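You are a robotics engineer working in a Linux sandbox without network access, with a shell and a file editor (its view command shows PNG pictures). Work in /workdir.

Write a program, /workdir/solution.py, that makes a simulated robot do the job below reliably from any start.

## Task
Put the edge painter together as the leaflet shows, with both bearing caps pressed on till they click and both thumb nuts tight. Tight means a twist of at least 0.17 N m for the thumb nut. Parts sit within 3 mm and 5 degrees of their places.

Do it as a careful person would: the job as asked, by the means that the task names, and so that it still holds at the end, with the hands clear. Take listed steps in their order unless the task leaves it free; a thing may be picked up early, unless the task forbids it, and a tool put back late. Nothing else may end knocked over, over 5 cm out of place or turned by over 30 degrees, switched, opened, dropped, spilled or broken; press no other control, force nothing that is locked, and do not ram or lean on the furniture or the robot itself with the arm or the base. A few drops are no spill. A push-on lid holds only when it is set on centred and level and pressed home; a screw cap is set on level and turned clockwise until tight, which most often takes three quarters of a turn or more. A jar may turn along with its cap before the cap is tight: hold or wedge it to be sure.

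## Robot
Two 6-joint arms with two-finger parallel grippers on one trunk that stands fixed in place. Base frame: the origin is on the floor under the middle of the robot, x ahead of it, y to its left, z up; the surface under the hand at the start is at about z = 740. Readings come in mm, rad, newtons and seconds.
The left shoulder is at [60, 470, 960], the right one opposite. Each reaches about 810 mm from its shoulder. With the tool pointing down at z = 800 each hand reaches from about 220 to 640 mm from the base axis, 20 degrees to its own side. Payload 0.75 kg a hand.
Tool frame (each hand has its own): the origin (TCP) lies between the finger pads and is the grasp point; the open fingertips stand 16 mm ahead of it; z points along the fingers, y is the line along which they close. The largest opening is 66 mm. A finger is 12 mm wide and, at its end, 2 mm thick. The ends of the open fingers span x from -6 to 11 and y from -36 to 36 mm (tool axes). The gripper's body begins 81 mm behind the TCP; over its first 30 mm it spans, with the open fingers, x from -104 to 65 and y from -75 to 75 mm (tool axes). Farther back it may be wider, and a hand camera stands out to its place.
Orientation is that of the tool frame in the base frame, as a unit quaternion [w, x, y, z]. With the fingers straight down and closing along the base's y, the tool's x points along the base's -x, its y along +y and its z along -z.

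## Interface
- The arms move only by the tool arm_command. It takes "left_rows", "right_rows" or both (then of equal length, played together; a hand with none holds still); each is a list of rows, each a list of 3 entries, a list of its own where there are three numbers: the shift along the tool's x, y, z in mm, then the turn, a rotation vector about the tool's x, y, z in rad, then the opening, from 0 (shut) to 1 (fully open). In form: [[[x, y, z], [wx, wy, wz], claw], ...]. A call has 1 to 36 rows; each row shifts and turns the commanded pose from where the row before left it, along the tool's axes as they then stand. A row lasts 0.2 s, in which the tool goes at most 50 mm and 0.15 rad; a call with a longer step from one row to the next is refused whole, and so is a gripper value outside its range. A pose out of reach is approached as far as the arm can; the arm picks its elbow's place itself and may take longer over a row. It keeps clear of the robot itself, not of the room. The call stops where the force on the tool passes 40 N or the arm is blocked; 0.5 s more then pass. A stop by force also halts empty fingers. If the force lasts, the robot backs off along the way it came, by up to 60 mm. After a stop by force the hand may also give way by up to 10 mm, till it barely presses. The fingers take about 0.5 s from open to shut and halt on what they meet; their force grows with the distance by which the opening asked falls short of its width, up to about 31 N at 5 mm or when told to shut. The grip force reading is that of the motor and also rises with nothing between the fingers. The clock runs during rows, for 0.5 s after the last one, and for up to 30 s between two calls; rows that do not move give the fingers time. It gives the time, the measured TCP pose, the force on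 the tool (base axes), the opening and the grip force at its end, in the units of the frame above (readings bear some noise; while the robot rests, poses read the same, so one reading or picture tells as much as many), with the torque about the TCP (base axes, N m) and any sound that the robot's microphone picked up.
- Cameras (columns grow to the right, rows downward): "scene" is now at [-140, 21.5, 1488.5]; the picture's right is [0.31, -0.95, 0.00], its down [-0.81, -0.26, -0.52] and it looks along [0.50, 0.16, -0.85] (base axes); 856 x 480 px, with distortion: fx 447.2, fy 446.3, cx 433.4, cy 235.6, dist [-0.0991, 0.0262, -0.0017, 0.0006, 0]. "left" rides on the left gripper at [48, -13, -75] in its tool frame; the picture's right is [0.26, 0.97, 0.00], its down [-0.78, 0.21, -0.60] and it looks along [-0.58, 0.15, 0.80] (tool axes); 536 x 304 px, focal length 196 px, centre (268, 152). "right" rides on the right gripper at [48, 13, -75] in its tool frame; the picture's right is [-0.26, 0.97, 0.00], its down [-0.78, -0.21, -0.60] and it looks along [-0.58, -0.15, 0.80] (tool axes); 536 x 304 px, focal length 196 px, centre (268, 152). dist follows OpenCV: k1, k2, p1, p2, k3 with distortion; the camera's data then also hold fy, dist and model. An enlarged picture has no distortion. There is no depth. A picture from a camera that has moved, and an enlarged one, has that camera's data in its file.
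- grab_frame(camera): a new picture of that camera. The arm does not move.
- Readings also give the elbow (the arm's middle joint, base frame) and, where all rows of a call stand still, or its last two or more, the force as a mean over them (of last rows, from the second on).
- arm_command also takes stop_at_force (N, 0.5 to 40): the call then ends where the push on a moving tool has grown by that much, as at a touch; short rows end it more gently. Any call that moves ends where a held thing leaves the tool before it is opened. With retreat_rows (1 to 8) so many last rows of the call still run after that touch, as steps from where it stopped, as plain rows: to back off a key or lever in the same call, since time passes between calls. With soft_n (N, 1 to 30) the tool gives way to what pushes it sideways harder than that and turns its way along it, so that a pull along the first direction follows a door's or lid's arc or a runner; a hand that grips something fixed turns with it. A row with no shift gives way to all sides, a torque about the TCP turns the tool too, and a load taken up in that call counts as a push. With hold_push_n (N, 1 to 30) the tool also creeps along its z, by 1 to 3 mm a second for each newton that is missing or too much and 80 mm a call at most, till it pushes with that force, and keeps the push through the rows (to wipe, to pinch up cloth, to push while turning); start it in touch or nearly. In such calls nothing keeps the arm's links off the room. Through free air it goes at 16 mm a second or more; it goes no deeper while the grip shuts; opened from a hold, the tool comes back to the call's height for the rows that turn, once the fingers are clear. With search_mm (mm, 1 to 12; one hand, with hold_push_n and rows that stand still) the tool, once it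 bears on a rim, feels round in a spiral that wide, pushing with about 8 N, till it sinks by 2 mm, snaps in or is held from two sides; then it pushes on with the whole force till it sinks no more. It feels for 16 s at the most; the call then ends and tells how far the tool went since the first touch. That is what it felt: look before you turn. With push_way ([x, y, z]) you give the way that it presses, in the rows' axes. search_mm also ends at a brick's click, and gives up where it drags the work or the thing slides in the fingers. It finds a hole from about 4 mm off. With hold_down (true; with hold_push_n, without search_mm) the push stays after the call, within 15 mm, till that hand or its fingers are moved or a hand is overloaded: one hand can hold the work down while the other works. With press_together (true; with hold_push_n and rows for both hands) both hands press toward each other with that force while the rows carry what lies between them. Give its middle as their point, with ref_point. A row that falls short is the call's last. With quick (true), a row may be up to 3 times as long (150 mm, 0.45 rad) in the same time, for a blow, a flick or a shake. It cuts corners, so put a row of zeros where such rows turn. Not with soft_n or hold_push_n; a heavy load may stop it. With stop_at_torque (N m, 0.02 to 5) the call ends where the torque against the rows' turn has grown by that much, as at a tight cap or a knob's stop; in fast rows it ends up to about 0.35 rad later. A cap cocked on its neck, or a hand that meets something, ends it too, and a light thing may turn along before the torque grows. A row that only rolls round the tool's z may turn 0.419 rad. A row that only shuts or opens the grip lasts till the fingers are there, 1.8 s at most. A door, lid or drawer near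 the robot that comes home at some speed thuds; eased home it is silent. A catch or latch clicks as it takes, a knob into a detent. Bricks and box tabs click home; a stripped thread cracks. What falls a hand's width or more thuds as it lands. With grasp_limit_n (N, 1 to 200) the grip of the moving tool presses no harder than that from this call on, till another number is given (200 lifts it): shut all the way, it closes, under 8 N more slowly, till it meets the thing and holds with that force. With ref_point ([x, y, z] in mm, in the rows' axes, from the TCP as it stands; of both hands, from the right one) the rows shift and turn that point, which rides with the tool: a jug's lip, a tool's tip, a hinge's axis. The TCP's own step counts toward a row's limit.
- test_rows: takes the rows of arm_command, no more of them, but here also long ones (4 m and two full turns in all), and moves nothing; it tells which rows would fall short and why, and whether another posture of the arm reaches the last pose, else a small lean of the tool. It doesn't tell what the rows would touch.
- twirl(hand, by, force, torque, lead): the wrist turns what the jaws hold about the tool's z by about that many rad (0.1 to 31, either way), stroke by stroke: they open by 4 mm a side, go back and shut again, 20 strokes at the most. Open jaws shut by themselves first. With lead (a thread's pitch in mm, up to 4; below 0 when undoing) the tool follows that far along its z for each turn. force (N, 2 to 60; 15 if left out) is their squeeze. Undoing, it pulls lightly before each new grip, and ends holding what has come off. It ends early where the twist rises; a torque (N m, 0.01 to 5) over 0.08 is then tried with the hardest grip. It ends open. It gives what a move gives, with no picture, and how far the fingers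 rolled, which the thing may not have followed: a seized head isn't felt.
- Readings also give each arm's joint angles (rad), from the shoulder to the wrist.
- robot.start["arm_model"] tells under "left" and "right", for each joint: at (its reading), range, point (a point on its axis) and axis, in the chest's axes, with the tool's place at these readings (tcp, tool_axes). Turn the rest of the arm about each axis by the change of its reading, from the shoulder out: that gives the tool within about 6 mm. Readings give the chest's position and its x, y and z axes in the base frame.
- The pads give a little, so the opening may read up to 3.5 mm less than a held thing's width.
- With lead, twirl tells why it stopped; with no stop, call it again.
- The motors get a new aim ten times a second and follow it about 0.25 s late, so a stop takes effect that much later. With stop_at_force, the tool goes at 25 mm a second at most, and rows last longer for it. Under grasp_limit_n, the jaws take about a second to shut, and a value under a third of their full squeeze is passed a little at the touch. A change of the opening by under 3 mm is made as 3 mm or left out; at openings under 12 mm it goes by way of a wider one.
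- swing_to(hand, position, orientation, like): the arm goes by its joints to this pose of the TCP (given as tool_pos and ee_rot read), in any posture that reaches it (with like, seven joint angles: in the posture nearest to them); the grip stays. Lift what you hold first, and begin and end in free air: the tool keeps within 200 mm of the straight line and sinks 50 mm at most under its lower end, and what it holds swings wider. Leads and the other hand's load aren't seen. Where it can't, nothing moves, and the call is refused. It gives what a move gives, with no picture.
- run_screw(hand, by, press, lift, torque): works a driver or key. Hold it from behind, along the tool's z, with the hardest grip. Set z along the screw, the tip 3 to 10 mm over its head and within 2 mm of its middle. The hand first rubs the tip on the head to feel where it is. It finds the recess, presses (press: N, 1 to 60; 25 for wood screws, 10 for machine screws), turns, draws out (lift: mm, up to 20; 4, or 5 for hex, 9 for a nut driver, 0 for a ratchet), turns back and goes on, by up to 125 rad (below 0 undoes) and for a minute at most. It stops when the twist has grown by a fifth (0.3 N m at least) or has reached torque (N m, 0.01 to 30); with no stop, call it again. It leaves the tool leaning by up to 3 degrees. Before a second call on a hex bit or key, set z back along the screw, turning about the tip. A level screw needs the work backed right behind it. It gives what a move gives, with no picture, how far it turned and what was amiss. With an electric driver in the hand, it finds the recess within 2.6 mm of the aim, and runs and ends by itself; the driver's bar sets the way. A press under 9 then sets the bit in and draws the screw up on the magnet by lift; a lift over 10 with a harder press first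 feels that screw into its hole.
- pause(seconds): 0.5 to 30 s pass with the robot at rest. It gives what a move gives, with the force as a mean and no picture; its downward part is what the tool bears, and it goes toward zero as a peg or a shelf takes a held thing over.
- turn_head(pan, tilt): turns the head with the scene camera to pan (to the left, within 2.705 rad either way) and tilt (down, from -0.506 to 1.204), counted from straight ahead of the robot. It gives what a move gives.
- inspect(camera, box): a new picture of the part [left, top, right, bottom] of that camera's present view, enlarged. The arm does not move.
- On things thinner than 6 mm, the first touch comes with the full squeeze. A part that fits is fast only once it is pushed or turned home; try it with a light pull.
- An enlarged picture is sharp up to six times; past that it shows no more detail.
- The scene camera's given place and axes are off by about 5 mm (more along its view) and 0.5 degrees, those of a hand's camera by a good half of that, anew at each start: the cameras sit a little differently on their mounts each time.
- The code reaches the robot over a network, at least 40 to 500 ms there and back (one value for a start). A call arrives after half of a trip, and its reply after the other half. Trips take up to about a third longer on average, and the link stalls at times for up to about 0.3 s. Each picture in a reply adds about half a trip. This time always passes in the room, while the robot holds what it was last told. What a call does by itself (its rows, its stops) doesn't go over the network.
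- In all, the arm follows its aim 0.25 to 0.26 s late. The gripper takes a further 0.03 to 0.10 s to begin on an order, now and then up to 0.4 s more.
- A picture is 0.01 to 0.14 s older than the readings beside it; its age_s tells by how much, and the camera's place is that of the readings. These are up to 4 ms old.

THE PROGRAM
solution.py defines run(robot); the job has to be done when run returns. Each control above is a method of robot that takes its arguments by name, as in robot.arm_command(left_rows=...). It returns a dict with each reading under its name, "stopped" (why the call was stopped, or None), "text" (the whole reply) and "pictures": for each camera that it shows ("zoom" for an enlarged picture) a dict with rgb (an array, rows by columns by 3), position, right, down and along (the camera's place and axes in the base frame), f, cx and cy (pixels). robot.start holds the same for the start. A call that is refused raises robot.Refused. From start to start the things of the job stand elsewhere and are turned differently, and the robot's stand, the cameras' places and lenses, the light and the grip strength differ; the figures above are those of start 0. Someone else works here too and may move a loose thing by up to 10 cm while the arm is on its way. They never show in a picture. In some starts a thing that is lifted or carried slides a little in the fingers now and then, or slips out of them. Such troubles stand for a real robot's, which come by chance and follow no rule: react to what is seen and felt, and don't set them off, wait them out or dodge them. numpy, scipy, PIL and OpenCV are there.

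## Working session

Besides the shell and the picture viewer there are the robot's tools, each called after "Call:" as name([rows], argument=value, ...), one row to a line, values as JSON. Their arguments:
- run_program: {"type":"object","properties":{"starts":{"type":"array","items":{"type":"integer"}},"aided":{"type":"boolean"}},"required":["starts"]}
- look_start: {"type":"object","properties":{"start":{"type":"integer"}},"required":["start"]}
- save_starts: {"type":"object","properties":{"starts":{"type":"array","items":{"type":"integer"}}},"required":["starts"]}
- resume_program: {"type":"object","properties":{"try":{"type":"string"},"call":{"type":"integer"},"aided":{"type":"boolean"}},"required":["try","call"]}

Start 0 reads:
clock: 0.0
left_tool_pos: [356.3, 220.0, 1030.1]
left_ee_rot: [-0.004, 0.001, 1.0, 0.005]
left_contact_force: [0.0, -0.1, 0.0]
left_wrist_torque: [0.03, 0.0, 0.0]
left_finger_gap: 65.9
left_finger_force: 0.0
left_joint angles: [0.702, 0.106, 0.0, 1.539, -0.002, 1.51, 0.7]
left_elbow: [129.9, 410.9, 1252.1]
right_tool_pos: [334.8, -116.1, 1027.4]
right_ee_rot: [-0.004, -0.001, 1.0, -0.005]
right_contact_force: [-0.6, 0.2, -0.4]
right_wrist_torque: [0.01, -0.01, -0.01]
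right_finger_gap: 65.9
right_finger_force: 0.0
right_joint angles: [0.911, 0.319, 0.0, 1.248, 0.0, 1.587, 0.909]
right_elbow: [152.1, -350.9, 1225.9]
chest position: [-0.1, -0.0, 960.2]
chest axes: [[1.0, -0.0002, 0.0], [0.0002, 1.0, 0.0], [0.0, 0.0, 1.0]]
head pan, tilt: [0.311, 1.019]
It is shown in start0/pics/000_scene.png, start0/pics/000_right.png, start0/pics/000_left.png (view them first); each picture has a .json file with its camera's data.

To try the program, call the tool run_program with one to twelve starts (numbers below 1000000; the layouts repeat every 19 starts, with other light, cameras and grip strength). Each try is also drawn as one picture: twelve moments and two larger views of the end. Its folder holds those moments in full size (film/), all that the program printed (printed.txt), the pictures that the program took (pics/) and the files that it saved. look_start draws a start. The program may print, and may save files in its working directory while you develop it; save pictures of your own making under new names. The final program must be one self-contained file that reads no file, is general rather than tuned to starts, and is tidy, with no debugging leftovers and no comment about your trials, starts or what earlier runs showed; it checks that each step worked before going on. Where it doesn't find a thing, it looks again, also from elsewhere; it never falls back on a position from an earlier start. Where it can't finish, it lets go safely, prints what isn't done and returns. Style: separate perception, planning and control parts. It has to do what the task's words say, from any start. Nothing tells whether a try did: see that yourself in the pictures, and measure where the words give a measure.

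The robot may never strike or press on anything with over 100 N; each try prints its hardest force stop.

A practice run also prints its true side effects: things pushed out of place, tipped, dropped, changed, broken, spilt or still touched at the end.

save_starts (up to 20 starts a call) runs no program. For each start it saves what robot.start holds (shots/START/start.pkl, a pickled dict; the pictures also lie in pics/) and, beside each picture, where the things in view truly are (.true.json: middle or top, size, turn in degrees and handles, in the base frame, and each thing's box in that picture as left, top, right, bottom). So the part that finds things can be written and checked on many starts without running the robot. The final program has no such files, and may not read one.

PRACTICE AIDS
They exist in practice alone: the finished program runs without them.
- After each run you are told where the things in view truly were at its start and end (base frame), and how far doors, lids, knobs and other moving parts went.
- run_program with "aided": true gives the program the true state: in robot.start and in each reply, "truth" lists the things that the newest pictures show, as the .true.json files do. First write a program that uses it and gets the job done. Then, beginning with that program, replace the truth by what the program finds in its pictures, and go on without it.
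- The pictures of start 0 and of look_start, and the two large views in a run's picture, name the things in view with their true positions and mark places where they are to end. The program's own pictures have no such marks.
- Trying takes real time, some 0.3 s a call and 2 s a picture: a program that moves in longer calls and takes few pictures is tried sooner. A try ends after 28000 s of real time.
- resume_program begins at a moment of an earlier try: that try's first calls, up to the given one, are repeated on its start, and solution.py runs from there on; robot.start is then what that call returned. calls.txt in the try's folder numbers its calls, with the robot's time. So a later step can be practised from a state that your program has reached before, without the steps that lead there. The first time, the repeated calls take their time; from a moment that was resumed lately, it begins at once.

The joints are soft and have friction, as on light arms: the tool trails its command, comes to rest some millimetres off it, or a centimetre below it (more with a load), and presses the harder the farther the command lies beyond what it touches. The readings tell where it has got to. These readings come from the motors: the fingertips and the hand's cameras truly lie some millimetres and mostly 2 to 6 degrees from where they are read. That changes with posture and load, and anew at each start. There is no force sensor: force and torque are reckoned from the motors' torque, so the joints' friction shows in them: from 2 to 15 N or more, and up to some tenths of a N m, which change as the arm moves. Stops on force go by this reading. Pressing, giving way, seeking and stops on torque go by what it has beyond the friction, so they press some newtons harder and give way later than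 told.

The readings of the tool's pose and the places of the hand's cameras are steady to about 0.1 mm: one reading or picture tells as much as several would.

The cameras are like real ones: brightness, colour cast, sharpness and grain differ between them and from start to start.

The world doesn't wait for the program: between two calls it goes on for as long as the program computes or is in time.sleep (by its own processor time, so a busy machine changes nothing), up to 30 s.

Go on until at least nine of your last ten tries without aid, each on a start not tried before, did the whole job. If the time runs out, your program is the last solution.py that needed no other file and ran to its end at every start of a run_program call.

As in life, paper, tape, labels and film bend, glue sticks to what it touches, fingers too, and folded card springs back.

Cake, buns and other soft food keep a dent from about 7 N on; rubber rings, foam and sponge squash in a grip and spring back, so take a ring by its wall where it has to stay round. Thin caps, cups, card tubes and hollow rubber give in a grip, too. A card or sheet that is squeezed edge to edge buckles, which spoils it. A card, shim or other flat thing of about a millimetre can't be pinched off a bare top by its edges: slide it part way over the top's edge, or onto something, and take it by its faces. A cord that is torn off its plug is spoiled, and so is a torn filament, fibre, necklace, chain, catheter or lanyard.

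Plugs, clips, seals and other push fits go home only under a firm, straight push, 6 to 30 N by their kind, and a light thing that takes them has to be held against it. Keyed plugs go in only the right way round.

```bash
cd /workdir; ls -laR . | head -50; cat start0/pics/*.json; nproc; free -g
```

```text
.:
total 16
drwxr-xr-x  4 agent agent 4096 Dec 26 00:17 .
drwxr-xr-x 22 root  root  4096 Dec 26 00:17 ..
drwxr-xr-x  2 agent agent 4096 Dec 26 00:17 pics
drwxr-xr-x  3 agent agent 4096 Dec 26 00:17 start0

./pics:
total 8
drwxr-xr-x 2 agent agent 4096 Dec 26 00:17 .
drwxr-xr-x 4 agent agent 4096 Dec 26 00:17 ..

./start0:
total 12
drwxr-xr-x 3 agent agent 4096 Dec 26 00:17 .
drwxr-xr-x 4 agent agent 4096 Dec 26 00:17 ..
drwxr-xr-x 2 agent agent 4096 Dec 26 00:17 pics

./start0/pics:
total 1012
drwxr-xr-x 2 agent agent   4096 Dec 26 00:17 .
drwxr-xr-x 3 agent agent   4096 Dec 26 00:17 ..
-rw-r--r-- 1 agent agent    195 Jan  1  1970 000_left.json
-rw-r--r-- 1 agent agent 265518 Jan  1  1970 000_left.png
-rw-r--r-- 1 agent agent    199 Jan  1  1970 000_right.json
-rw-r--r-- 1 agent agent 225485 Jan  1  1970 000_right.png
-rw-r--r-- 1 agent agent    273 Jan  1  1970 000_scene.json
-rw-r--r-- 1 agent agent 518056 Jan  1  1970 000_scene.png
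{"position": [309.0, 206.5, 1104.5], "right": [-0.2542, 0.967, 0.0118], "down": [0.7814, 0.1982, 0.5917], "along": [0.5699, 0.1596, -0.8061], "f": 195.6, "cx": 268.0, "cy": 152.0, "age_s": 0.025}{"position": [287.8, -101.9, 1102.3], "right": [0.2549, 0.9669, -0.0122], "down": [0.7801, -0.1982, 0.5933], "along": [0.5713, -0.1607, -0.8049], "f": 195.6, "cx": 268.0, "cy": 152.0, "age_s": 0.029}{"position": [-140.0, 21.5, 1488.5], "right": [0.3051, -0.9523, 0.0], "down": [-0.8108, -0.2597, -0.5246], "along": [0.4996, 0.16, -0.8514], "f": 447.2, "cx": 433.4, "cy": 235.6, "fy": 446.3, "dist": [-0.0991, 0.0262, -0.0017, 0.0006, 0], "model": "radial", "age_s": 0.023}2
               total        used        free      shared  buff/cache   available
Mem:               3           0           3           0           0           3
Swap:              0           0           0
```

View /workdir/start0/pics/000_scene.png

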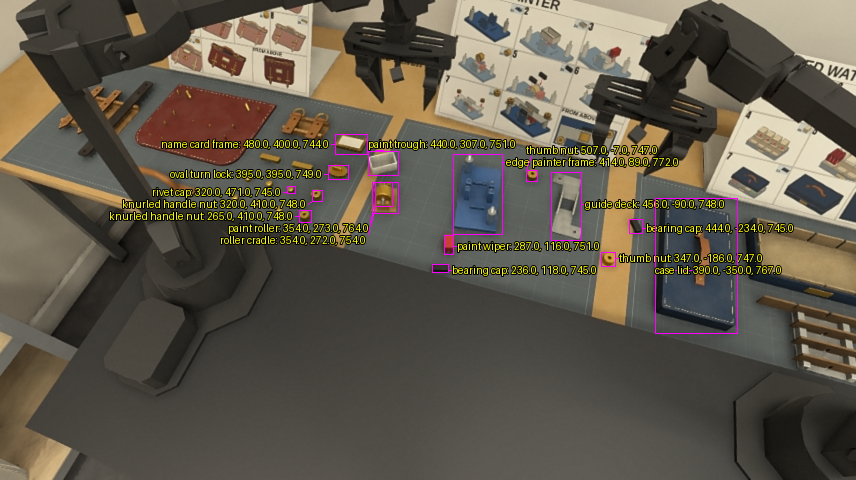

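View /workdir/start0/pics/000_right.png

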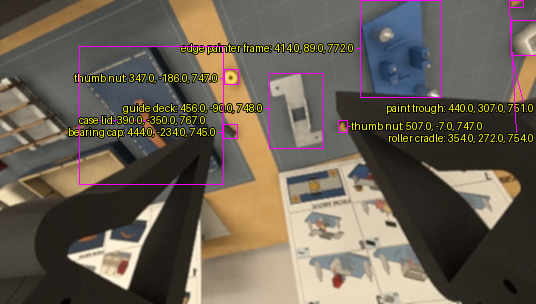

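View /workdir/start0/pics/000_left.png

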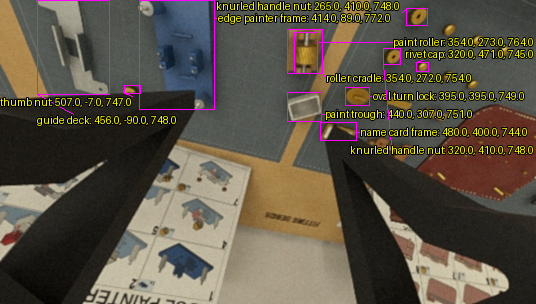

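Call:
save_starts(starts=[0,1,2,3,4,5,6,7,8,9,10,11,12,13,14,15,16,17,18])

```text
shots/0: start.pkl, pics/000_scene.true.json, pics/000_right.true.json, pics/000_left.true.json
shots/1: start.pkl, pics/000_scene.true.json, pics/000_right.true.json, pics/000_left.true.json
shots/2: start.pkl, pics/000_scene.true.json, pics/000_right.true.json, pics/000_left.true.json
shots/3: start.pkl, pics/000_scene.true.json, pics/000_right.true.json, pics/000_left.true.json
shots/4: start.pkl, pics/000_scene.true.json, pics/000_right.true.json, pics/000_left.true.json
shots/5: start.pkl, pics/000_scene.true.json, pics/000_right.true.json, pics/000_left.true.json
shots/6: start.pkl, pics/000_scene.true.json, pics/000_right.true.json, pics/000_left.true.json
shots/7: start.pkl, pics/000_scene.true.json, pics/000_right.true.json, pics/000_left.true.json
shots/8: start.pkl, pics/000_scene.true.json, pics/000_right.true.json, pics/000_left.true.json
shots/9: start.pkl, pics/000_scene.true.json, pics/000_right.true.json, pics/000_left.true.json
shots/10: start.pkl, pics/000_scene.true.json, pics/000_right.true.json, pics/000_left.true.json
shots/11: start.pkl, pics/000_scene.true.json, pics/000_right.true.json, pics/000_left.true.json
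shots/12: start.pkl, pics/000_scene.true.json, pics/000_right.true.json, pics/000_left.true.json
shots/13: start.pkl, pics/000_scene.true.json, pics/000_right.true.json, pics/000_left.true.json
shots/14: start.pkl, pics/000_scene.true.json, pics/000_right.true.json, pics/000_left.true.json
shots/15: start.pkl, pics/000_scene.true.json, pics/000_right.true.json, pics/000_left.true.json
shots/16: start.pkl, pics/000_scene.true.json, pics/000_right.true.json, pics/000_left.true.json
shots/17: start.pkl, pics/000_scene.true.json, pics/000_right.true.json, pics/000_left.true.json
shots/18: start.pkl, pics/000_scene.true.json, pics/000_right.true.json, pics/000_left.true.json
```

Call:
look_start(start=1)

```text
clock: 0.0
left_tool_pos: [409.3, 298.3, 1069.2]
left_ee_rot: [-0.005, 0.001, 1.0, 0.003]
left_contact_force: [0.6, -0.3, 0.2]
left_wrist_torque: [0.03, 0.03, 0.03]
left_finger_gap: 66.0
left_finger_force: 0.0
left_joint angles: [0.457, 0.11, 0.0, 1.403, -0.002, 1.642, 0.456]
left_elbow: [143.0, 429.0, 1252.0]
right_tool_pos: [351.1, -43.6, 1015.7]
right_ee_rot: [-0.005, -0.001, 1.0, -0.006]
right_contact_force: [0.3, 0.5, 0.7]
right_wrist_torque: [-0.01, 0.0, -0.01]
right_finger_gap: 66.0
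right_finger_force: 0.1
right_joint angles: [0.97, 0.621, 0.0, 0.794, 0.002, 1.742, 0.969]
right_elbow: [185.9, -286.1, 1168.9]
chest position: [0.0, 0.1, 959.8]
chest axes: [[1.0, -0.0002, 0.0], [0.0002, 1.0, 0.0], [0.0, 0.0, 1.0]]
head pan, tilt: [-0.035, 1.002]
pictures: runs/002_start1/pics/000_scene.png, runs/002_start1/pics/000_right.png, runs/002_start1/pics/000_left.png
```

```bash
cd /workdir; ls shots/0 shots/0/pics; python3 -c "
import json,pickle
d=json.load(open('shots/0/pics/000_scene.true.json'))
print(json.dumps(d)[:6000])
s=pickle.load(open('shots/0/start.pkl','rb'))
for k,v in s.items():
    if k=='pictures':
        for c,p in v.items(): print(c,{a:(b if a!='rgb' else b.shape) for a,b in p.items()})
    else: print(k,':',v)
"; python3 -c "import cv2,scipy,numpy,PIL;print(cv2.__version__,scipy.__version__,numpy.__version__,PIL.__version__)"; pip list 2>/dev/null
```

```text
shots/0:
pics
start.pkl

shots/0/pics:
000_left.json
000_left.png
000_left.true.json
000_right.json
000_right.png
000_right.true.json
000_scene.json
000_scene.png
000_scene.true.json
{"time_s": 0.0, "things": [{"name": "edge painter frame", "centre": [414.0, 89.0, 772.0], "size": [160.0, 84.0, 65.0], "yaw": -171.0, "tilt": 0, "foot_top_z": [740.0, 805.0], "box": [453, 154, 502, 234]}, {"name": "paint trough", "centre": [440.0, 307.0, 751.0], "size": [56.0, 36.0, 22.0], "yaw": 124.0, "tilt": 0, "foot_top_z": [740.0, 762.0], "box": [368, 151, 398, 175]}, {"name": "paint roller", "centre": [354.0, 273.0, 764.0], "size": [32.0, 56.0, 32.0], "yaw": -74.0, "tilt": 9, "foot_top_z": [746.0, 782.0], "box": [375, 182, 392, 206]}, {"name": "paint wiper", "centre": [287.0, 116.0, 751.0], "size": [17.0, 29.0, 22.0], "yaw": 105.0, "tilt": 0, "foot_top_z": [740.0, 762.0], "box": [444, 235, 453, 254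]}, {"name": "guide deck", "centre": [456.0, -90.0, 748.0], "size": [152.0, 81.0, 17.0], "yaw": -3.0, "tilt": 0, "foot_top_z": [740.0, 757.0], "box": [551, 172, 581, 240]}, {"name": "bearing cap", "centre": [444.0, -234.0, 745.0], "size": [30.0, 10.0, 12.0], "yaw": 29.0, "tilt": 90, "foot_top_z": [740.0, 750.0], "box": [629, 219, 642, 233]}, {"name": "bearing cap", "centre": [236.0, 118.0, 745.0], "size": [30.0, 10.0, 12.0], "yaw": -75.0, "tilt": 90, "foot_top_z": [740.0, 750.0], "box": [432, 264, 448, 272]}, {"name": "thumb nut", "centre": [507.0, -7.0, 747.0], "size": [22.0, 22.0, 14.0], "yaw": -14.0, "tilt": 0, "foot_top_z": [740.0, 754.0], "box": [526, 170, 537, 181]}, {"name": "thumb nut", "centre": [347.0, -186.0, 747.0], "size": [22.0, 22.0, 14.0], "yaw": -154.0, "tilt": 0, "foot_top_z": [740.0, 754.0], "box": [601, 252, 615, 266]}, {"name": "roller cradle", "centre": [354.0, 272.0, 754.0], "size": [50.0, 60.0, 28.0], "yaw": -74.0, "tilt": 0, "foot_top_z": [740.0, 768.0], "box": [372, 182, 398, 213]}, {"name": "oval turn lock", "centre": [395.0, 395.0, 749.0], "size": [44.0, 30.0, 19.0], "yaw": -90.0, "tilt": 0, "foot_top_z": [740.0, 759.0], "box": [328, 165, 348, 179]}, {"name": "knurled handle nut", "centre": [320.0, 410.0, 748.0], "size": [19.0, 19.0, 16.0], "yaw": -90.0, "tilt": 0, "foot_top_z": [740.0, 756.0], "box": [312, 190, 322, 201]}, {"name": "knurled handle nut", "centre": [265.0, 410.0, 748.0], "size": [19.0, 19.0, 16.0], "yaw": -90.0, "tilt": 0, "foot_top_z": [740.0, 756.0], "box": [299, 210, 311, 222]}, {"name": "case lid", "centre": [390.0, -350.0, 767.0], "size": [253.0, 133.0, 55.0], "yaw": 0.0, "tilt": 0, "foot_top_z": [740.0, 795.0], "box": [655, 198, 737, 333]}, {"name": "name card frame", "centre": [480.0, 400.0, 744.0], "size": [64.0, 38.0,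 8.0], "yaw": -90.0, "tilt": 0, "foot_top_z": [740.0, 748.0], "box": [335, 134, 367, 154]}, {"name": "rivet cap", "centre": [320.0, 471.0, 745.0], "size": [14.0, 14.0, 10.0], "yaw": -90.0, "tilt": 0, "foot_top_z": [740.0, 750.0], "box": [287, 186, 295, 193]}]}
stopped : None
text : clock: 0.0
left_tool_pos: [356.3, 220.0, 1030.1]
left_ee_rot: [-0.004, 0.001, 1.0, 0.005]
left_contact_force: [0.0, -0.1, 0.0]
left_wrist_torque: [0.03, 0.0, 0.0]
left_finger_gap: 65.9
left_finger_force: 0.0
left_joint angles: [0.702, 0.106, 0.0, 1.539, -0.002, 1.51, 0.7]
left_elbow: [129.9, 410.9, 1252.1]
right_tool_pos: [334.8, -116.1, 1027.4]
right_ee_rot: [-0.004, -0.001, 1.0, -0.005]
right_contact_force: [-0.6, 0.2, -0.4]
right_wrist_torque: [0.01, -0.01, -0.01]
right_finger_gap: 65.9
right_finger_force: 0.0
right_joint angles: [0.911, 0.319, 0.0, 1.248, 0.0, 1.587, 0.909]
right_elbow: [152.1, -350.9, 1225.9]
chest position: [-0.1, -0.0, 960.2]
chest axes: [[1.0, -0.0002, 0.0], [0.0002, 1.0, 0.0], [0.0, 0.0, 1.0]]
head pan, tilt: [0.311, 1.019]
clock : 0.0
left_tool_pos : [356.3, 220.0, 1030.1]
left_ee_rot : [-0.004, 0.001, 1.0, 0.005]
left_contact_force : [0.0, -0.1, 0.0]
left_wrist_torque : [0.03, 0.0, 0.0]
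left_finger_gap : 65.9
left_finger_force : 0.0
left_joint angles : [0.702, 0.106, 0.0, 1.539, -0.002, 1.51, 0.7]
left_elbow : [129.9, 410.9, 1252.1]
right_tool_pos : [334.8, -116.1, 1027.4]
right_ee_rot : [-0.004, -0.001, 1.0, -0.005]
right_contact_force : [-0.6, 0.2, -0.4]
right_wrist_torque : [0.01, -0.01, -0.01]
right_finger_gap : 65.9
right_finger_force : 0.0
right_joint angles : [0.911, 0.319, 0.0, 1.248, 0.0, 1.587, 0.909]
right_elbow : [152.1, -350.9, 1225.9]
chest position : [-0.1, -0.0, 960.2]
chest axes : [[1.0, -0.0002, 0.0], [0.0002, 1.0, 0.0], [0.0, 0.0, 1.0]]
head pan, tilt : [0.311, 1.019]
scene {'position': array([-140. ,   21.5, 1488.5]), 'right': array([ 0.3051, -0.9523,  0.    ]), 'down': array([-0.8108, -0.2597, -0.5246]), 'along': array([ 0.4996,  0.16  , -0.8514]), 'f': 447.2, 'cx': 433.4, 'cy': 235.6, 'fy': 446.3, 'dist': array([-0.0991,  0.0262, -0.0017,  0.0006,  0.    ]), 'model': 'radial', 'age_s': 0.023, 'rgb': (480, 856, 3)}
right {'position': array([ 287.8, -101.9, 1102.3]), 'right': array([ 0.2549,  0.9669, -0.0122]), 'down': array([ 0.7801, -0.1982,  0.5933]), 'along': array([ 0.5713, -0.1607, -0.8049]), 'f': 195.6, 'cx': 268.0, 'cy': 152.0, 'age_s': 0.029, 'rgb': (304, 536, 3)}
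left {'position': array([ 309. ,  206.5, 1104.5]), 'right': array([-0.2542,  0.967 ,  0.0118]), 'down': array([0.7814, 0.1982, 0.5917]), 'along': array([ 0.5699,  0.1596, -0.8061]), 'f': 195.6, 'cx': 268.0, 'cy': 152.0, 'age_s': 0.025, 'rgb': (304, 536, 3)}
arm_model : {'left': {'at': [0.70162, 0.10647, 0.0, 1.53921, -0.00122, 1.50936, 0.69988], 'range': [[-3.05433, 3.05433], [-1.81514, 1.22173], [0.0, 0.0], [0.03491, 3.10669], [-3.05433, 3.05433], [-1.8326, 2.19911], [-3.05433, 3.05433]], 'point': [[60.0, 470.0, -48.0], [60.0, 470.0, 0.0], [60.0, 470.0, 0.0], [129.6, 411.2, 292.0], [281.9, 282.5, 277.0], [358.1, 218.1, 269.6], [357.1, 219.1, 164.8]], 'axis': [[0.0, 0.0, -1.0], [0.6455, 0.7638, 0.0], [0.0, 0.0, 0.0], [0.6455, 0.7638, 0.0], [-0.7616, 0.6437, 0.0747], [0.6456, 0.7637, 0.0013], [0.0094, -0.0096, 0.9999]], 'slides': [False, False, False, False, False, False, False], 'tcp': [356.3, 220.0, 69.8], 'tool_axes': [[-1.0, 0.001, 0.0086], [0.0011, 1.0, 0.0096], [-0.0086, 0.0096, -0.9999]]}, 'right': {'at': [0.91106, 0.31957, 0.0, 1.24791, -0.00035, 1.58668, 0.90844], 'range': [[-3.05433, 3.05433], [-1.81514, 1.22173], [0.0, 0.0], [0.03491, 3.10669], [-3.05433, 3.05433], [-1.8326, 2.19911], [-3.05433, 3.05433]], 'point': [[60.0, -470.0, -48.1], [60.0, -470.0, 0.0], [60.0, -470.0, 0.0], [152.4, -350.8, 266.1], [275.0, -192.8, 266.7], [336.3, -113.8, 267.0], [335.5, -114.9, 162.3]], 'axis': [[0.0, 0.0, 1.0], [-0.7902, 0.6129, 0.0], [0.0, 0.0, 0.0], [-0.7902, 0.6129, 0.0], [0.6129, 0.7902, 0.0032], [-0.7902, 0.6129, -0.0004], [-0.0075, -0.0103, -0.9999]], 'slides': [False, False, False, False, False, False, False], 'tcp': [334.9, -115.8, 67.3], 'tool_axes': [[-1.0, -0.0018, 0.0067], [-0.0019, 0.9999, -0.0103], [-0.0067, -0.0103, -0.9999]]}}
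4.12.0 1.16.1 2.3.5 12.3.0
```

View /workdir/runs/002_start1/pics/000_scene.png

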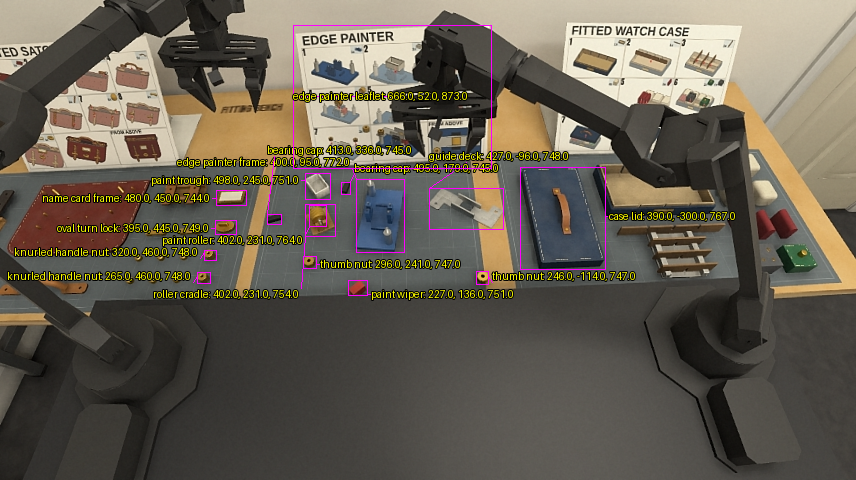

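```bash
cd /workdir; python3 -c "
import json,pickle
import numpy as np
np.set_printoptions(suppress=True)
names=['edge painter frame','paint trough','paint roller','paint wiper','guide deck','bearing cap','thumb nut','roller cradle','edge painter leaflet']
for i in range(19):
    s=pickle.load(open(f'shots/{i}/start.pkl','rb'))
    print('---',i, s['left_tool_pos'], s['right_tool_pos'], s['head pan, tilt'], s['pictures']['scene']['position'], s['pictures']['scene']['f'])
    seen={}
    for c in ['scene','left','right']:
        for t in json.load(open(f'shots/{i}/pics/000_{c}.true.json'))['things']:
            seen[(t['name'],tuple(t['centre']))]=t
    for n in names:
        for k,t in seen.items():
            if k[0]==n: print('  ',n,t['centre'],t['size'],t['yaw'],t['tilt'], {a:b for a,b in t.items() if a not in('name','centre','size','yaw','tilt','box','foot_top_z')} or '')
"
```

```text
--- 0 [356.3, 220.0, 1030.1] [334.8, -116.1, 1027.4] [0.311, 1.019] [-140.    21.5 1488.5] 447.2
   edge painter frame [414.0, 89.0, 772.0] [160.0, 84.0, 65.0] -171.0 0 
   paint trough [440.0, 307.0, 751.0] [56.0, 36.0, 22.0] 124.0 0 
   paint roller [354.0, 273.0, 764.0] [32.0, 56.0, 32.0] -74.0 9 
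   paint wiper [287.0, 116.0, 751.0] [17.0, 29.0, 22.0] 105.0 0 
   guide deck [456.0, -90.0, 748.0] [152.0, 81.0, 17.0] -3.0 0 
   bearing cap [444.0, -234.0, 745.0] [30.0, 10.0, 12.0] 29.0 90 
   bearing cap [236.0, 118.0, 745.0] [30.0, 10.0, 12.0] -75.0 90 
   thumb nut [507.0, -7.0, 747.0] [22.0, 22.0, 14.0] -14.0 0 
   thumb nut [347.0, -186.0, 747.0] [22.0, 22.0, 14.0] -154.0 0 
   roller cradle [354.0, 272.0, 754.0] [50.0, 60.0, 28.0] -74.0 0 
--- 1 [409.3, 298.3, 1069.2] [351.1, -43.6, 1015.7] [-0.035, 1.002] [-135.6   -2.4 1489.6] 415.7
   edge painter frame [400.0, 95.0, 772.0] [160.0, 84.0, 65.0] 173.0 0 
   paint trough [498.0, 245.0, 751.0] [56.0, 36.0, 22.0] 34.0 0 
   paint roller [402.0, 231.0, 764.0] [32.0, 56.0, 32.0] -66.0 9 
   paint wiper [227.0, 136.0, 751.0] [17.0, 29.0, 22.0] -139.0 0 
   guide deck [427.0, -96.0, 748.0] [152.0, 81.0, 17.0] 54.0 0 
   bearing cap [495.0, 179.0, 745.0] [30.0, 10.0, 12.0] -14.0 90 
   bearing cap [413.0, 336.0, 745.0] [30.0, 10.0, 12.0] -74.0 90 
   thumb nut [296.0, 241.0, 747.0] [22.0, 22.0, 14.0] -138.0 0 
   thumb nut [246.0, -114.0, 747.0] [22.0, 22.0, 14.0] 77.0 0 
   roller cradle [402.0, 231.0, 754.0] [50.0, 60.0, 28.0] -66.0 0 
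   edge painter leaflet [666.0, 52.0, 873.0] [420.0, 193.0, 265.0] -89.0 0 
--- 2 [276.3, 88.3, 1065.9] [270.8, -102.8, 1070.2] [-0.258, 0.766] [-125.1  -21.6 1508.2] 449.4
   edge painter frame [452.0, 70.0, 772.0] [160.0, 84.0, 65.0] -166.0 0 
   paint trough [615.0, 10.0, 751.0] [56.0, 36.0, 22.0] 76.0 0 
   paint roller [481.0, 184.0, 764.0] [32.0, 56.0, 32.0] -108.0 9 
   paint wiper [388.0, -25.0, 751.0] [17.0, 29.0, 22.0] 41.0 0 
   guide deck [538.0, -220.0, 748.0] [152.0, 81.0, 17.0] 74.0 0 
   bearing cap [648.0, 116.0, 745.0] [30.0, 10.0, 12.0] -170.0 90 
   bearing cap [495.0, -51.0, 745.0] [30.0, 10.0, 12.0] 68.0 90 
   thumb nut [428.0, -109.0, 747.0] [22.0, 22.0, 14.0] -104.0 0 
   thumb nut [445.0, -182.0, 747.0] [22.0, 22.0, 14.0] -18.0 0 
   roller cradle [481.0, 183.0, 754.0] [50.0, 60.0, 28.0] -108.0 0 
--- 3 [332.5, 122.8, 1035.8] [316.4, -159.2, 1029.6] [0.194, 1.059] [-140.6   13.1 1485.7] 370.9
   edge painter frame [418.0, 94.0, 772.0] [160.0, 84.0, 65.0] -165.0 0 
   paint trough [498.0, 235.0, 751.0] [56.0, 36.0, 22.0] 116.0 0 
   paint roller [284.0, 235.0, 764.0] [32.0, 56.0, 32.0] -89.0 9 
   paint wiper [269.0, -97.0, 751.0] [17.0, 29.0, 22.0] -131.0 0 
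   guide deck [432.0, -176.0, 748.0] [152.0, 81.0, 17.0] 70.0 0 
   bearing cap [287.0, 91.0, 745.0] [30.0, 10.0, 12.0] 80.0 90 
   bearing cap [342.0, -210.0, 745.0] [30.0, 10.0, 12.0] 84.0 90 
   thumb nut [456.0, -53.0, 747.0] [22.0, 22.0, 14.0] -125.0 0 
   thumb nut [323.0, -73.0, 747.0] [22.0, 22.0, 14.0] -2.0 0 
   roller cradle [284.0, 235.0, 754.0] [50.0, 60.0, 28.0] -89.0 0 
   edge painter leaflet [682.0, 53.0, 873.0] [420.0, 193.0, 265.0] -100.0 0 
--- 4 [349.3, 59.0, 997.0] [463.2, -283.0, 984.8] [0.227, 1.094] [-143.6   14.8 1483.4] 353.3
   edge painter frame [360.0, -153.0, 772.0] [160.0, 84.0, 65.0] 175.0 0 
   paint trough [458.0, -35.0, 751.0] [56.0, 36.0, 22.0] -133.0 0 
   paint roller [294.0, 78.0, 764.0] [32.0, 56.0, 32.0] -66.0 9 
   paint wiper [335.0, -252.0, 751.0] [17.0, 29.0, 22.0] -17.0 0 
   guide deck [514.0, -294.0, 748.0] [152.0, 81.0, 17.0] 85.0 0 
   bearing cap [224.0, -65.0, 745.0] [30.0, 10.0, 12.0] -116.0 90 
   bearing cap [411.0, 59.0, 745.0] [30.0, 10.0, 12.0] 17.0 90 
   thumb nut [526.0, -165.0, 747.0] [22.0, 22.0, 14.0] 116.0 0 
   thumb nut [485.0, 61.0, 747.0] [22.0, 22.0, 14.0] 37.0 0 
   roller cradle [294.0, 77.0, 754.0] [50.0, 60.0, 28.0] -66.0 0 
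   edge painter leaflet [703.0, -95.0, 873.0] [420.0, 193.0, 265.0] -98.0 0 
--- 5 [332.8, 122.4, 1041.8] [269.7, -107.1, 1068.8] [0.361, 0.756] [-127.3   30.2 1509.1] 325.9
   edge painter frame [420.0, 11.0, 772.0] [160.0, 84.0, 65.0] -170.0 0 
   paint trough [315.0, 189.0, 751.0] [56.0, 36.0, 22.0] -17.0 0 
   paint roller [445.0, 188.0, 764.0] [32.0, 56.0, 32.0] -104.0 9 
   paint wiper [540.0, 154.0, 751.0] [17.0, 29.0, 22.0] 135.0 0 
   guide deck [394.0, -147.0, 748.0] [152.0, 81.0, 17.0] -152.0 0 
   bearing cap [247.0, 142.0, 745.0] [30.0, 10.0, 12.0] -113.0 90 
   bearing cap [548.0, -71.0, 745.0] [30.0, 10.0, 12.0] -169.0 90 
   thumb nut [374.0, 95.0, 747.0] [22.0, 22.0, 14.0] -84.0 0 
   thumb nut [259.0, 58.0, 747.0] [22.0, 22.0, 14.0] 8.0 0 
   roller cradle [444.0, 187.0, 754.0] [50.0, 60.0, 28.0] -104.0 0 
   edge painter leaflet [677.0, 85.0, 873.0] [420.0, 193.0, 265.0] -90.0 0 
--- 6 [261.7, 125.0, 1074.5] [324.2, -142.2, 1022.2] [0.26, 0.949] [-134.8   19.2 1493.5] 411.5
   edge painter frame [433.0, 16.0, 772.0] [160.0, 84.0, 65.0] 91.0 0 
   paint trough [544.0, 237.0, 751.0] [56.0, 36.0, 22.0] -132.0 0 
   paint roller [407.0, 181.0, 764.0] [32.0, 56.0, 32.0] -98.0 9 
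   paint wiper [514.0, 166.0, 751.0] [17.0, 29.0, 22.0] 123.0 0 
   guide deck [360.0, -209.0, 748.0] [152.0, 81.0, 17.0] 105.0 0 
   bearing cap [261.0, -119.0, 745.0] [30.0, 10.0, 12.0] -143.0 90 
   bearing cap [546.0, -6.0, 745.0] [30.0, 10.0, 12.0] -11.0 90 
   thumb nut [478.0, -128.0, 747.0] [22.0, 22.0, 14.0] 90.0 0 
   thumb nut [226.0, -43.0, 747.0] [22.0, 22.0, 14.0] 121.0 0 
   roller cradle [407.0, 181.0, 754.0] [50.0, 60.0, 28.0] -98.0 0 
   edge painter leaflet [700.0, -82.0, 873.0] [420.0, 193.0, 265.0] -97.0 0 
--- 7 [278.7, 79.9, 1060.9] [319.7, -152.2, 1026.0] [0.051, 1.004] [-135.6    3.7 1489.6] 331.3
   edge painter frame [379.0, 19.0, 772.0] [160.0, 84.0, 65.0] 56.0 0 
   paint trough [407.0, 226.0, 751.0] [56.0, 36.0, 22.0] 134.0 0 
   paint roller [295.0, 156.0, 764.0] [32.0, 56.0, 32.0] -85.0 9 
   paint wiper [489.0, 166.0, 751.0] [17.0, 29.0, 22.0] -18.0 0 
   guide deck [440.0, -233.0, 748.0] [152.0, 81.0, 17.0] 102.0 0 
   bearing cap [527.0, -47.0, 745.0] [30.0, 10.0, 12.0] 76.0 90 
   bearing cap [490.0, -95.0, 745.0] [30.0, 10.0, 12.0] -155.0 90 
   thumb nut [355.0, -293.0, 747.0] [22.0, 22.0, 14.0] 134.0 0 
   thumb nut [289.0, -124.0, 747.0] [22.0, 22.0, 14.0] -167.0 0 
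   roller cradle [295.0, 155.0, 754.0] [50.0, 60.0, 28.0] -85.0 0 
--- 8 [370.3, 195.2, 1038.6] [335.9, -111.0, 978.1] [-0.023, 0.916] [-130.3   -1.7 1496. ] 442.0
   edge painter frame [405.0, 63.0, 772.0] [160.0, 84.0, 65.0] -91.0 0 
   paint trough [509.0, -13.0, 751.0] [56.0, 36.0, 22.0] -63.0 0 
   paint roller [288.0, 198.0, 764.0] [32.0, 56.0, 32.0] -83.0 9 
   paint wiper [294.0, 82.0, 751.0] [17.0, 29.0, 22.0] -66.0 0 
   guide deck [454.0, -170.0, 748.0] [152.0, 81.0, 17.0] -60.0 0 
   bearing cap [390.0, 252.0, 745.0] [30.0, 10.0, 12.0] -116.0 90 
   bearing cap [499.0, 230.0, 745.0] [30.0, 10.0, 12.0] -40.0 90 
   thumb nut [232.0, 31.0, 747.0] [22.0, 22.0, 14.0] 163.0 0 
   thumb nut [236.0, -206.0, 747.0] [22.0, 22.0, 14.0] 51.0 0 
   roller cradle [288.0, 197.0, 754.0] [50.0, 60.0, 28.0] -83.0 0 
   edge painter leaflet [684.0, 82.0, 873.0] [420.0, 193.0, 265.0] -88.0 0 
--- 9 [316.8, 159.2, 1077.9] [326.6, -135.8, 1024.6] [-0.237, 0.824] [-127.4  -19.3 1503.4] 425.5
   edge painter frame [530.0, 20.0, 772.0] [160.0, 84.0, 65.0] -90.0 0 
   paint trough [611.0, 77.0, 751.0] [56.0, 36.0, 22.0] -88.0 0 
   paint roller [560.0, 167.0, 764.0] [32.0, 56.0, 32.0] -61.0 9 
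   paint wiper [630.0, -89.0, 751.0] [17.0, 29.0, 22.0] 17.0 0 
   guide deck [490.0, -169.0, 748.0] [152.0, 81.0, 17.0] 96.0 0 
   bearing cap [343.0, -108.0, 745.0] [30.0, 10.0, 12.0] 18.0 90 
   bearing cap [335.0, -200.0, 745.0] [30.0, 10.0, 12.0] 106.0 90 
   thumb nut [354.0, -1.0, 747.0] [22.0, 22.0, 14.0] 53.0 0 
   thumb nut [427.0, 73.0, 747.0] [22.0, 22.0, 14.0] -30.0 0 
   roller cradle [560.0, 167.0, 754.0] [50.0, 60.0, 28.0] -61.0 0 
--- 10 [342.3, 90.4, 1025.3] [318.5, -155.3, 1026.9] [0.234, 0.977] [-136.    16.9 1491.4] 362.5
   edge painter frame [515.0, 9.0, 772.0] [160.0, 84.0, 65.0] 16.0 0 
   paint trough [443.0, 175.0, 751.0] [56.0, 36.0, 22.0] -28.0 0 
   paint roller [289.0, 130.0, 764.0] [32.0, 56.0, 32.0] -98.0 9 
   paint wiper [312.0, -109.0, 751.0] [17.0, 29.0, 22.0] 130.0 0 
   guide deck [477.0, -131.0, 748.0] [152.0, 81.0, 17.0] -15.0 0 
   bearing cap [331.0, 55.0, 745.0] [30.0, 10.0, 12.0] -32.0 90 
   bearing cap [282.0, -189.0, 745.0] [30.0, 10.0, 12.0] -32.0 90 
   thumb nut [504.0, -243.0, 747.0] [22.0, 22.0, 14.0] 131.0 0 
   thumb nut [373.0, -34.0, 747.0] [22.0, 22.0, 14.0] -72.0 0 
   roller cradle [289.0, 130.0, 754.0] [50.0, 60.0, 28.0] -98.0 0 
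--- 11 [409.0, 234.9, 999.5] [350.5, -48.9, 984.4] [0.291, 0.967] [-136.4   21.1 1492.2] 350.7
   edge painter frame [549.0, 158.0, 772.0] [160.0, 84.0, 65.0] -81.0 0 
   paint trough [573.0, 302.0, 751.0] [56.0, 36.0, 22.0] 65.0 0 
   paint roller [432.0, 162.0, 764.0] [32.0, 56.0, 32.0] -96.0 9 
   paint wiper [559.0, 25.0, 751.0] [17.0, 29.0, 22.0] 176.0 0 
   guide deck [401.0, -48.0, 748.0] [152.0, 81.0, 17.0] 4.0 0 
   bearing cap [415.0, 84.0, 745.0] [30.0, 10.0, 12.0] -115.0 90 
   bearing cap [334.0, 251.0, 745.0] [30.0, 10.0, 12.0] -141.0 90 
   thumb nut [493.0, -177.0, 747.0] [22.0, 22.0, 14.0] -160.0 0 
   thumb nut [333.0, -130.0, 747.0] [22.0, 22.0, 14.0] 44.0 0 
   roller cradle [432.0, 162.0, 754.0] [50.0, 60.0, 28.0] -96.0 0 
--- 12 [375.4, 185.1, 979.5] [278.7, -80.9, 1058.2] [0.326, 1.148] [-149.    19.7 1479.9] 337.3
   edge painter frame [399.0, 100.0, 772.0] [160.0, 84.0, 65.0] -96.0 0 
   paint trough [512.0, 227.0, 751.0] [56.0, 36.0, 22.0] 41.0 0 
   paint roller [282.0, 171.0, 764.0] [32.0, 56.0, 32.0] -95.0 9 
   paint wiper [535.0, 336.0, 751.0] [17.0, 29.0, 22.0] 10.0 0 
   guide deck [450.0, -185.0, 748.0] [152.0, 81.0, 17.0] 158.0 0 
   bearing cap [485.0, 7.0, 745.0] [30.0, 10.0, 12.0] 76.0 90 
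   bearing cap [379.0, -13.0, 745.0] [30.0, 10.0, 12.0] 14.0 90 
   thumb nut [295.0, -127.0, 747.0] [22.0, 22.0, 14.0] 117.0 0 
   thumb nut [523.0, 73.0, 747.0] [22.0, 22.0, 14.0] -128.0 0 
   roller cradle [282.0, 170.0, 754.0] [50.0, 60.0, 28.0] -95.0 0 
   edge painter leaflet [684.0, 125.0, 873.0] [420.0, 193.0, 265.0] -89.0 0 
--- 13 [373.2, 188.3, 1002.5] [326.7, -136.5, 1015.9] [0.271, 0.967] [-136.    19.7 1492.2] 351.0
   edge painter frame [518.0, 57.0, 772.0] [160.0, 84.0, 65.0] -174.0 0 
   paint trough [354.0, -5.0, 751.0] [56.0, 36.0, 22.0] -143.0 0 
   paint roller [458.0, 185.0, 764.0] [32.0, 56.0, 32.0] -111.0 9 
   paint wiper [459.0, 322.0, 751.0] [17.0, 29.0, 22.0] -102.0 0 
   guide deck [550.0, -88.0, 748.0] [152.0, 81.0, 17.0] -15.0 0 
   bearing cap [525.0, -213.0, 745.0] [30.0, 10.0, 12.0] -82.0 90 
   bearing cap [360.0, 149.0, 745.0] [30.0, 10.0, 12.0] -124.0 90 
   thumb nut [420.0, -64.0, 747.0] [22.0, 22.0, 14.0] -161.0 0 
   thumb nut [382.0, -148.0, 747.0] [22.0, 22.0, 14.0] 126.0 0 
   roller cradle [458.0, 184.0, 754.0] [50.0, 60.0, 28.0] -111.0 0 
--- 14 [332.8, 120.1, 990.9] [323.0, -144.1, 1055.9] [-0.37, 1.038] [-142.6  -24.9 1487.1] 364.7
   edge painter frame [480.0, 20.0, 772.0] [160.0, 84.0, 65.0] -90.0 0 
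   paint trough [558.0, 152.0, 751.0] [56.0, 36.0, 22.0] -86.0 0 
   paint roller [446.0, 174.0, 764.0] [32.0, 56.0, 32.0] -87.0 9 
   paint wiper [555.0, 52.0, 751.0] [17.0, 29.0, 22.0] 161.0 0 
   guide deck [481.0, -226.0, 748.0] [152.0, 81.0, 17.0] -100.0 0 
   bearing cap [332.0, 37.0, 745.0] [30.0, 10.0, 12.0] -55.0 90 
   bearing cap [347.0, -150.0, 745.0] [30.0, 10.0, 12.0] -35.0 90 
   thumb nut [376.0, 35.0, 747.0] [22.0, 22.0, 14.0] 68.0 0 
   thumb nut [369.0, -62.0, 747.0] [22.0, 22.0, 14.0] -178.0 0 
   roller cradle [446.0, 174.0, 754.0] [50.0, 60.0, 28.0] -87.0 0 
--- 15 [317.2, 158.3, 1051.2] [272.9, -98.1, 1058.1] [-0.054, 0.77] [-122.5   -4.5 1507.9] 407.9
   edge painter frame [469.0, 10.0, 772.0] [160.0, 84.0, 65.0] 102.0 0 
   paint trough [613.0, 170.0, 751.0] [56.0, 36.0, 22.0] -100.0 0 
   paint roller [404.0, 163.0, 764.0] [32.0, 56.0, 32.0] -102.0 9 
   paint wiper [328.0, 80.0, 751.0] [17.0, 29.0, 22.0] 110.0 0 
   guide deck [479.0, -154.0, 748.0] [152.0, 81.0, 17.0] 6.0 0 
   bearing cap [610.0, 34.0, 745.0] [30.0, 10.0, 12.0] 68.0 90 
   bearing cap [481.0, 230.0, 745.0] [30.0, 10.0, 12.0] -42.0 90 
   thumb nut [366.0, -127.0, 747.0] [22.0, 22.0, 14.0] -1.0 0 
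   thumb nut [490.0, -251.0, 747.0] [22.0, 22.0, 14.0] 25.0 0 
   roller cradle [404.0, 162.0, 754.0] [50.0, 60.0, 28.0] -102.0 0 
--- 16 [420.3, 214.0, 991.4] [335.1, -113.9, 1046.1] [0.457, 0.798] [-131.9   37.  1505. ] 386.6
   edge painter frame [423.0, 136.0, 772.0] [160.0, 84.0, 65.0] -87.0 0 
   paint trough [316.0, 179.0, 751.0] [56.0, 36.0, 22.0] -20.0 0 
   paint roller [282.0, 273.0, 764.0] [32.0, 56.0, 32.0] -65.0 9 
   paint wiper [474.0, 360.0, 751.0] [17.0, 29.0, 22.0] 124.0 0 
   guide deck [518.0, -78.0, 748.0] [152.0, 81.0, 17.0] -85.0 0 
   bearing cap [343.0, -10.0, 745.0] [30.0, 10.0, 12.0] 152.0 90 
   bearing cap [400.0, -172.0, 745.0] [30.0, 10.0, 12.0] -21.0 90 
   thumb nut [526.0, 88.0, 747.0] [22.0, 22.0, 14.0] -46.0 0 
   thumb nut [372.0, -81.0, 747.0] [22.0, 22.0, 14.0] -78.0 0 
   roller cradle [282.0, 273.0, 754.0] [50.0, 60.0, 28.0] -65.0 0 
   edge painter leaflet [714.0, 128.0, 873.0] [420.0, 193.0, 265.0] -100.0 0 
--- 17 [270.5, 105.5, 1074.7] [330.2, -128.1, 1040.9] [0.408, 0.813] [-131.3   32.8 1504.3] 414.7
   edge painter frame [503.0, 55.0, 772.0] [160.0, 84.0, 65.0] -79.0 0 
   paint trough [515.0, 365.0, 751.0] [56.0, 36.0, 22.0] 2.0 0 
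   paint roller [559.0, 236.0, 764.0] [32.0, 56.0, 32.0] -123.0 9 
   paint wiper [450.0, 178.0, 751.0] [17.0, 29.0, 22.0] 149.0 0 
   guide deck [573.0, -121.0, 748.0] [152.0, 81.0, 17.0] 3.0 0 
   bearing cap [333.0, 245.0, 745.0] [30.0, 10.0, 12.0] 66.0 90 
   bearing cap [344.0, -97.0, 745.0] [30.0, 10.0, 12.0] -39.0 90 
   thumb nut [400.0, 160.0, 747.0] [22.0, 22.0, 14.0] 32.0 0 
   thumb nut [464.0, -98.0, 747.0] [22.0, 22.0, 14.0] 44.0 0 
--- 18 [337.5, 108.2, 1038.0] [275.8, -88.5, 1073.3] [-0.237, 0.759] [-124.3  -20.  1508.8] 367.2
   edge painter frame [480.0, 20.0, 772.0] [160.0, 84.0, 65.0] -90.0 0 
   paint trough [565.0, 61.0, 751.0] [56.0, 36.0, 22.0] 104.0 0 
   paint roller [371.0, 94.0, 764.0] [32.0, 56.0, 32.0] -111.0 9 
   paint wiper [278.0, -224.0, 751.0] [17.0, 29.0, 22.0] -5.0 0 
   guide deck [522.0, -214.0, 748.0] [152.0, 81.0, 17.0] 80.0 0 
   bearing cap [332.0, 24.0, 745.0] [30.0, 10.0, 12.0] -175.0 90 
   bearing cap [454.0, 195.0, 745.0] [30.0, 10.0, 12.0] -85.0 90 
   thumb nut [521.0, 191.0, 747.0] [22.0, 22.0, 14.0] -135.0 0 
   thumb nut [332.0, -133.0, 747.0] [22.0, 22.0, 14.0] 69.0 0 
   roller cradle [371.0, 94.0, 754.0] [50.0, 60.0, 28.0] -111.0 0 
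```

```bash
cd /workdir; cat > solution.py <<'EOF'
import numpy as np
from PIL import Image
def run(robot):
    s=robot.start
    print([m for m in dir(robot) if not m.startswith('_')])
    r=robot.swing_to(hand='right',position=[350,-380,1050],orientation=[0,0,1,0])
    print(r['text'])
    r=robot.swing_to(hand='left',position=[350,420,1050],orientation=[0,0,1,0])
    print(r['text'])
    r=robot.turn_head(pan=0.0,tilt=0.8)
    print(r['text'], r['pictures'].keys())
    r=robot.grab_frame(camera='scene')
    print(r['text'])
    p=r['pictures']['scene']
    def proj(P):
        d=np.array(P)-p['position']
        return p['cx']+p['f']*d@p['right']/(d@p['along']),p['cy']+p['f']*d@p['down']/(d@p['along'])
    u,v=proj([666,52,873])
    r=robot.inspect(camera='scene',box=[int(u-105),int(v-75),int(u+105),int(v+75)])
    print(r['text'],{k:(v if k!='rgb' else v.shape) for k,v in r['pictures']['zoom'].items()})
    for dx in (-62,0,62):
        for dy in (-35,5,45):
            r=robot.inspect(camera='scene',box=[int(u+dx-40),int(v+dy-25),int(u+dx+40),int(v+dy+25)])
    for t in r['truth']:
        print(t)
    for P in ([400,95,772],[498,245,751],[402,231,760],[227,136,751],[427,-96,748],[413,336,745],[296,241,747]):
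        u,v=proj(P)
        r=robot.inspect(camera='scene',box=[int(u-50),int(v-40),int(u+50),int(v+40)])
        print(r['text'],{k:(v if k!='rgb' else v.shape) for k,v in r['pictures']['zoom'].items()})
EOF
```

```text
(no output)
```

Call:
run_program(starts=[1], aided=true)

```text
start 1: the program ran to its end; ended at 7 s after 21 calls; force stops 0; side effects: none; picture: runs/003_start1/film.png
truly, at the start (base frame, mm): edge painter frame middle [400.0, 95.0, 772.0], turned 173.0 degrees; paint trough middle [498.0, 245.0, 751.0], turned 34.0 degrees; paint roller middle [402.0, 231.0, 764.0], turned -66.0 degrees; paint wiper middle [227.0, 136.0, 751.0], turned -139.0 degrees; guide deck middle [427.0, -96.0, 748.0], turned 54.0 degrees; bearing cap middle [495.0, 179.0, 745.0], turned -14.0 degrees; bearing cap middle [413.0, 336.0, 745.0], turned -74.0 degrees; thumb nut middle [296.0, 241.0, 747.0], turned -138.0 degrees; thumb nut middle [246.0, -114.0, 747.0], turned 77.0 degrees; roller cradle middle [402.0, 231.0, 754.0], turned -66.0 degrees; oval turn lock middle [395.0, 445.0, 749.0], turned -90.0 degrees; name card frame middle [480.0, 450.0, 744.0], turned -90.0 degrees; case lid middle [390.0, -300.0, 767.0], turned 0.0 degrees; knurled handle nut middle [320.0, 460.0, 748.0], turned -90.0 degrees; edge painter leaflet middle [666.0, 52.0, 873.0], turned -89.0 degrees; knurled handle nut middle [265.0, 460.0, 748.0], turned -90.0 degrees
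truly, at the end (base frame, mm): edge painter frame middle [400.0, 95.0, 772.0], turned 173.0 degrees; paint trough middle [498.0, 245.0, 751.0], turned 34.0 degrees; paint roller middle [402.0, 231.0, 764.0], turned -66.0 degrees; paint wiper middle [227.0, 136.0, 751.0], turned -139.0 degrees; guide deck middle [427.0, -96.0, 748.0], turned 54.0 degrees; bearing cap middle [495.0, 179.0, 745.0], turned -14.0 degrees; bearing cap middle [413.0, 336.0, 745.0], turned -74.0 degrees; thumb nut middle [296.0, 241.0, 747.0], turned -138.0 degrees; thumb nut middle [246.0, -114.0, 747.0], turned 77.0 degrees; case lid middle [390.0, -300.0, 767.0], turned 0.0 degrees; knurled handle nut middle [320.0, 460.0, 748.0], turned -90.0 degrees; oval turn lock middle [395.0, 445.0, 749.0], turned -90.0 degrees; knurled handle nut middle [265.0, 460.0, 748.0], turned -90.0 degrees; rivet cap middle [320.0, 521.0, 745.0], turned -90.0 degrees; strap keeper middle [385.0, 525.0, 744.0], turned -90.0 degrees; long divider middle [336.0, -540.0, 762.0], turned -90.0 degrees
keeper', 'centre': [385.0, 525.0, 744.0], 'size': [46.0, 12.0, 9.0], 'yaw': -90.0, 'tilt': 0, 'foot_top_z': [740.0, 749.0]}
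{'name': 'long divider', 'centre': [336.0, -540.0, 762.0], 'size': [242.0, 4.0, 28.0], 'yaw': -90.0, 'tilt': 0, 'foot_top_z': [748.0, 776.0]}
5.88 times; it has an f, cx and cy of its own {'position': array([-1.2380e+02, -1.0000e-01,  1.5054e+03]), 'right': array([-0.0014, -1.    ,  0.    ]), 'down': array([-0.7167,  0.001 , -0.6974]), 'along': array([ 0.6974, -0.001 , -0.7167]), 'f': 2442.6, 'cx': 698.3, 'cy': -137.8, 'age_s': 0.031, 'rgb': (479, 856, 3)}
5.87 times; it has an f, cx and cy of its own {'position': array([-1.2380e+02, -1.0000e-01,  1.5054e+03]), 'right': array([-0.0014, -1.    ,  0.    ]), 'down': array([-0.7167,  0.001 , -0.6974]), 'along': array([ 0.6974, -0.001 , -0.7167]), 'f': 2439.8, 'cx': 1055.4, 'cy': 32.8, 'age_s': 0.037, 'rgb': (479, 856, 3)}
5.80 times; it has an f, cx and cy of its own {'position': array([-1.2380e+02, -1.0000e-01,  1.5054e+03]), 'right': array([-0.0014, -1.    ,  0.    ]), 'down': array([-0.7167,  0.001 , -0.6974]), 'along': array([ 0.6974, -0.001 , -0.7167]), 'f': 2412.6, 'cx': 1062.0, 'cy': -148.4, 'age_s': 0.023, 'rgb': (479, 856, 3)}
5.62 times; it has an f, cx and cy of its own {'position': array([-1.2380e+02, -1.0000e-01,  1.5054e+03]), 'right': array([-0.0014, -1.    ,  0.    ]), 'down': array([-0.7167,  0.001 , -0.6974]), 'along': array([ 0.6974, -0.001 , -0.7167]), 'f': 2337.2, 'cx': 846.2, 'cy': -598.6, 'age_s': 0.043, 'rgb': (479, 856, 3)}
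5.90 times; it has an f, cx and cy of its own {'position': array([-1.2380e+02, -1.0000e-01,  1.5054e+03]), 'right': array([-0.0014, -1.    ,  0.    ]), 'down': array([-0.7167,  0.001 , -0.6974]), 'along': array([ 0.6974, -0.001 , -0.7167]), 'f': 2450.9, 'cx': 174.0, 'cy': -115.0, 'age_s': 0.04, 'rgb': (479, 856, 3)}
5.73 times; it has an f, cx and cy of its own {'position': array([-1.2380e+02, -1.0000e-01,  1.5054e+03]), 'right': array([-0.0014, -1.    ,  0.    ]), 'down': array([-0.7167,  0.001 , -0.6974]), 'along': array([ 0.6974, -0.001 , -0.7167]), 'f': 2383.5, 'cx': 1322.3, 'cy': -147.2, 'age_s': 0.026, 'rgb': (479, 856, 3)}
5.65 times; it has an f, cx and cy of its own {'position': array([-1.2380e+02, -1.0000e-01,  1.5054e+03]), 'right': array([-0.0014, -1.    ,  0.    ]), 'down': array([-0.7167,  0.001 , -0.6974]), 'along': array([ 0.6974, -0.001 , -0.7167]), 'f': 2349.8, 'cx': 1125.5, 'cy': -418.9, 'age_s': 0.022, 'rgb': (479, 856, 3)}
```

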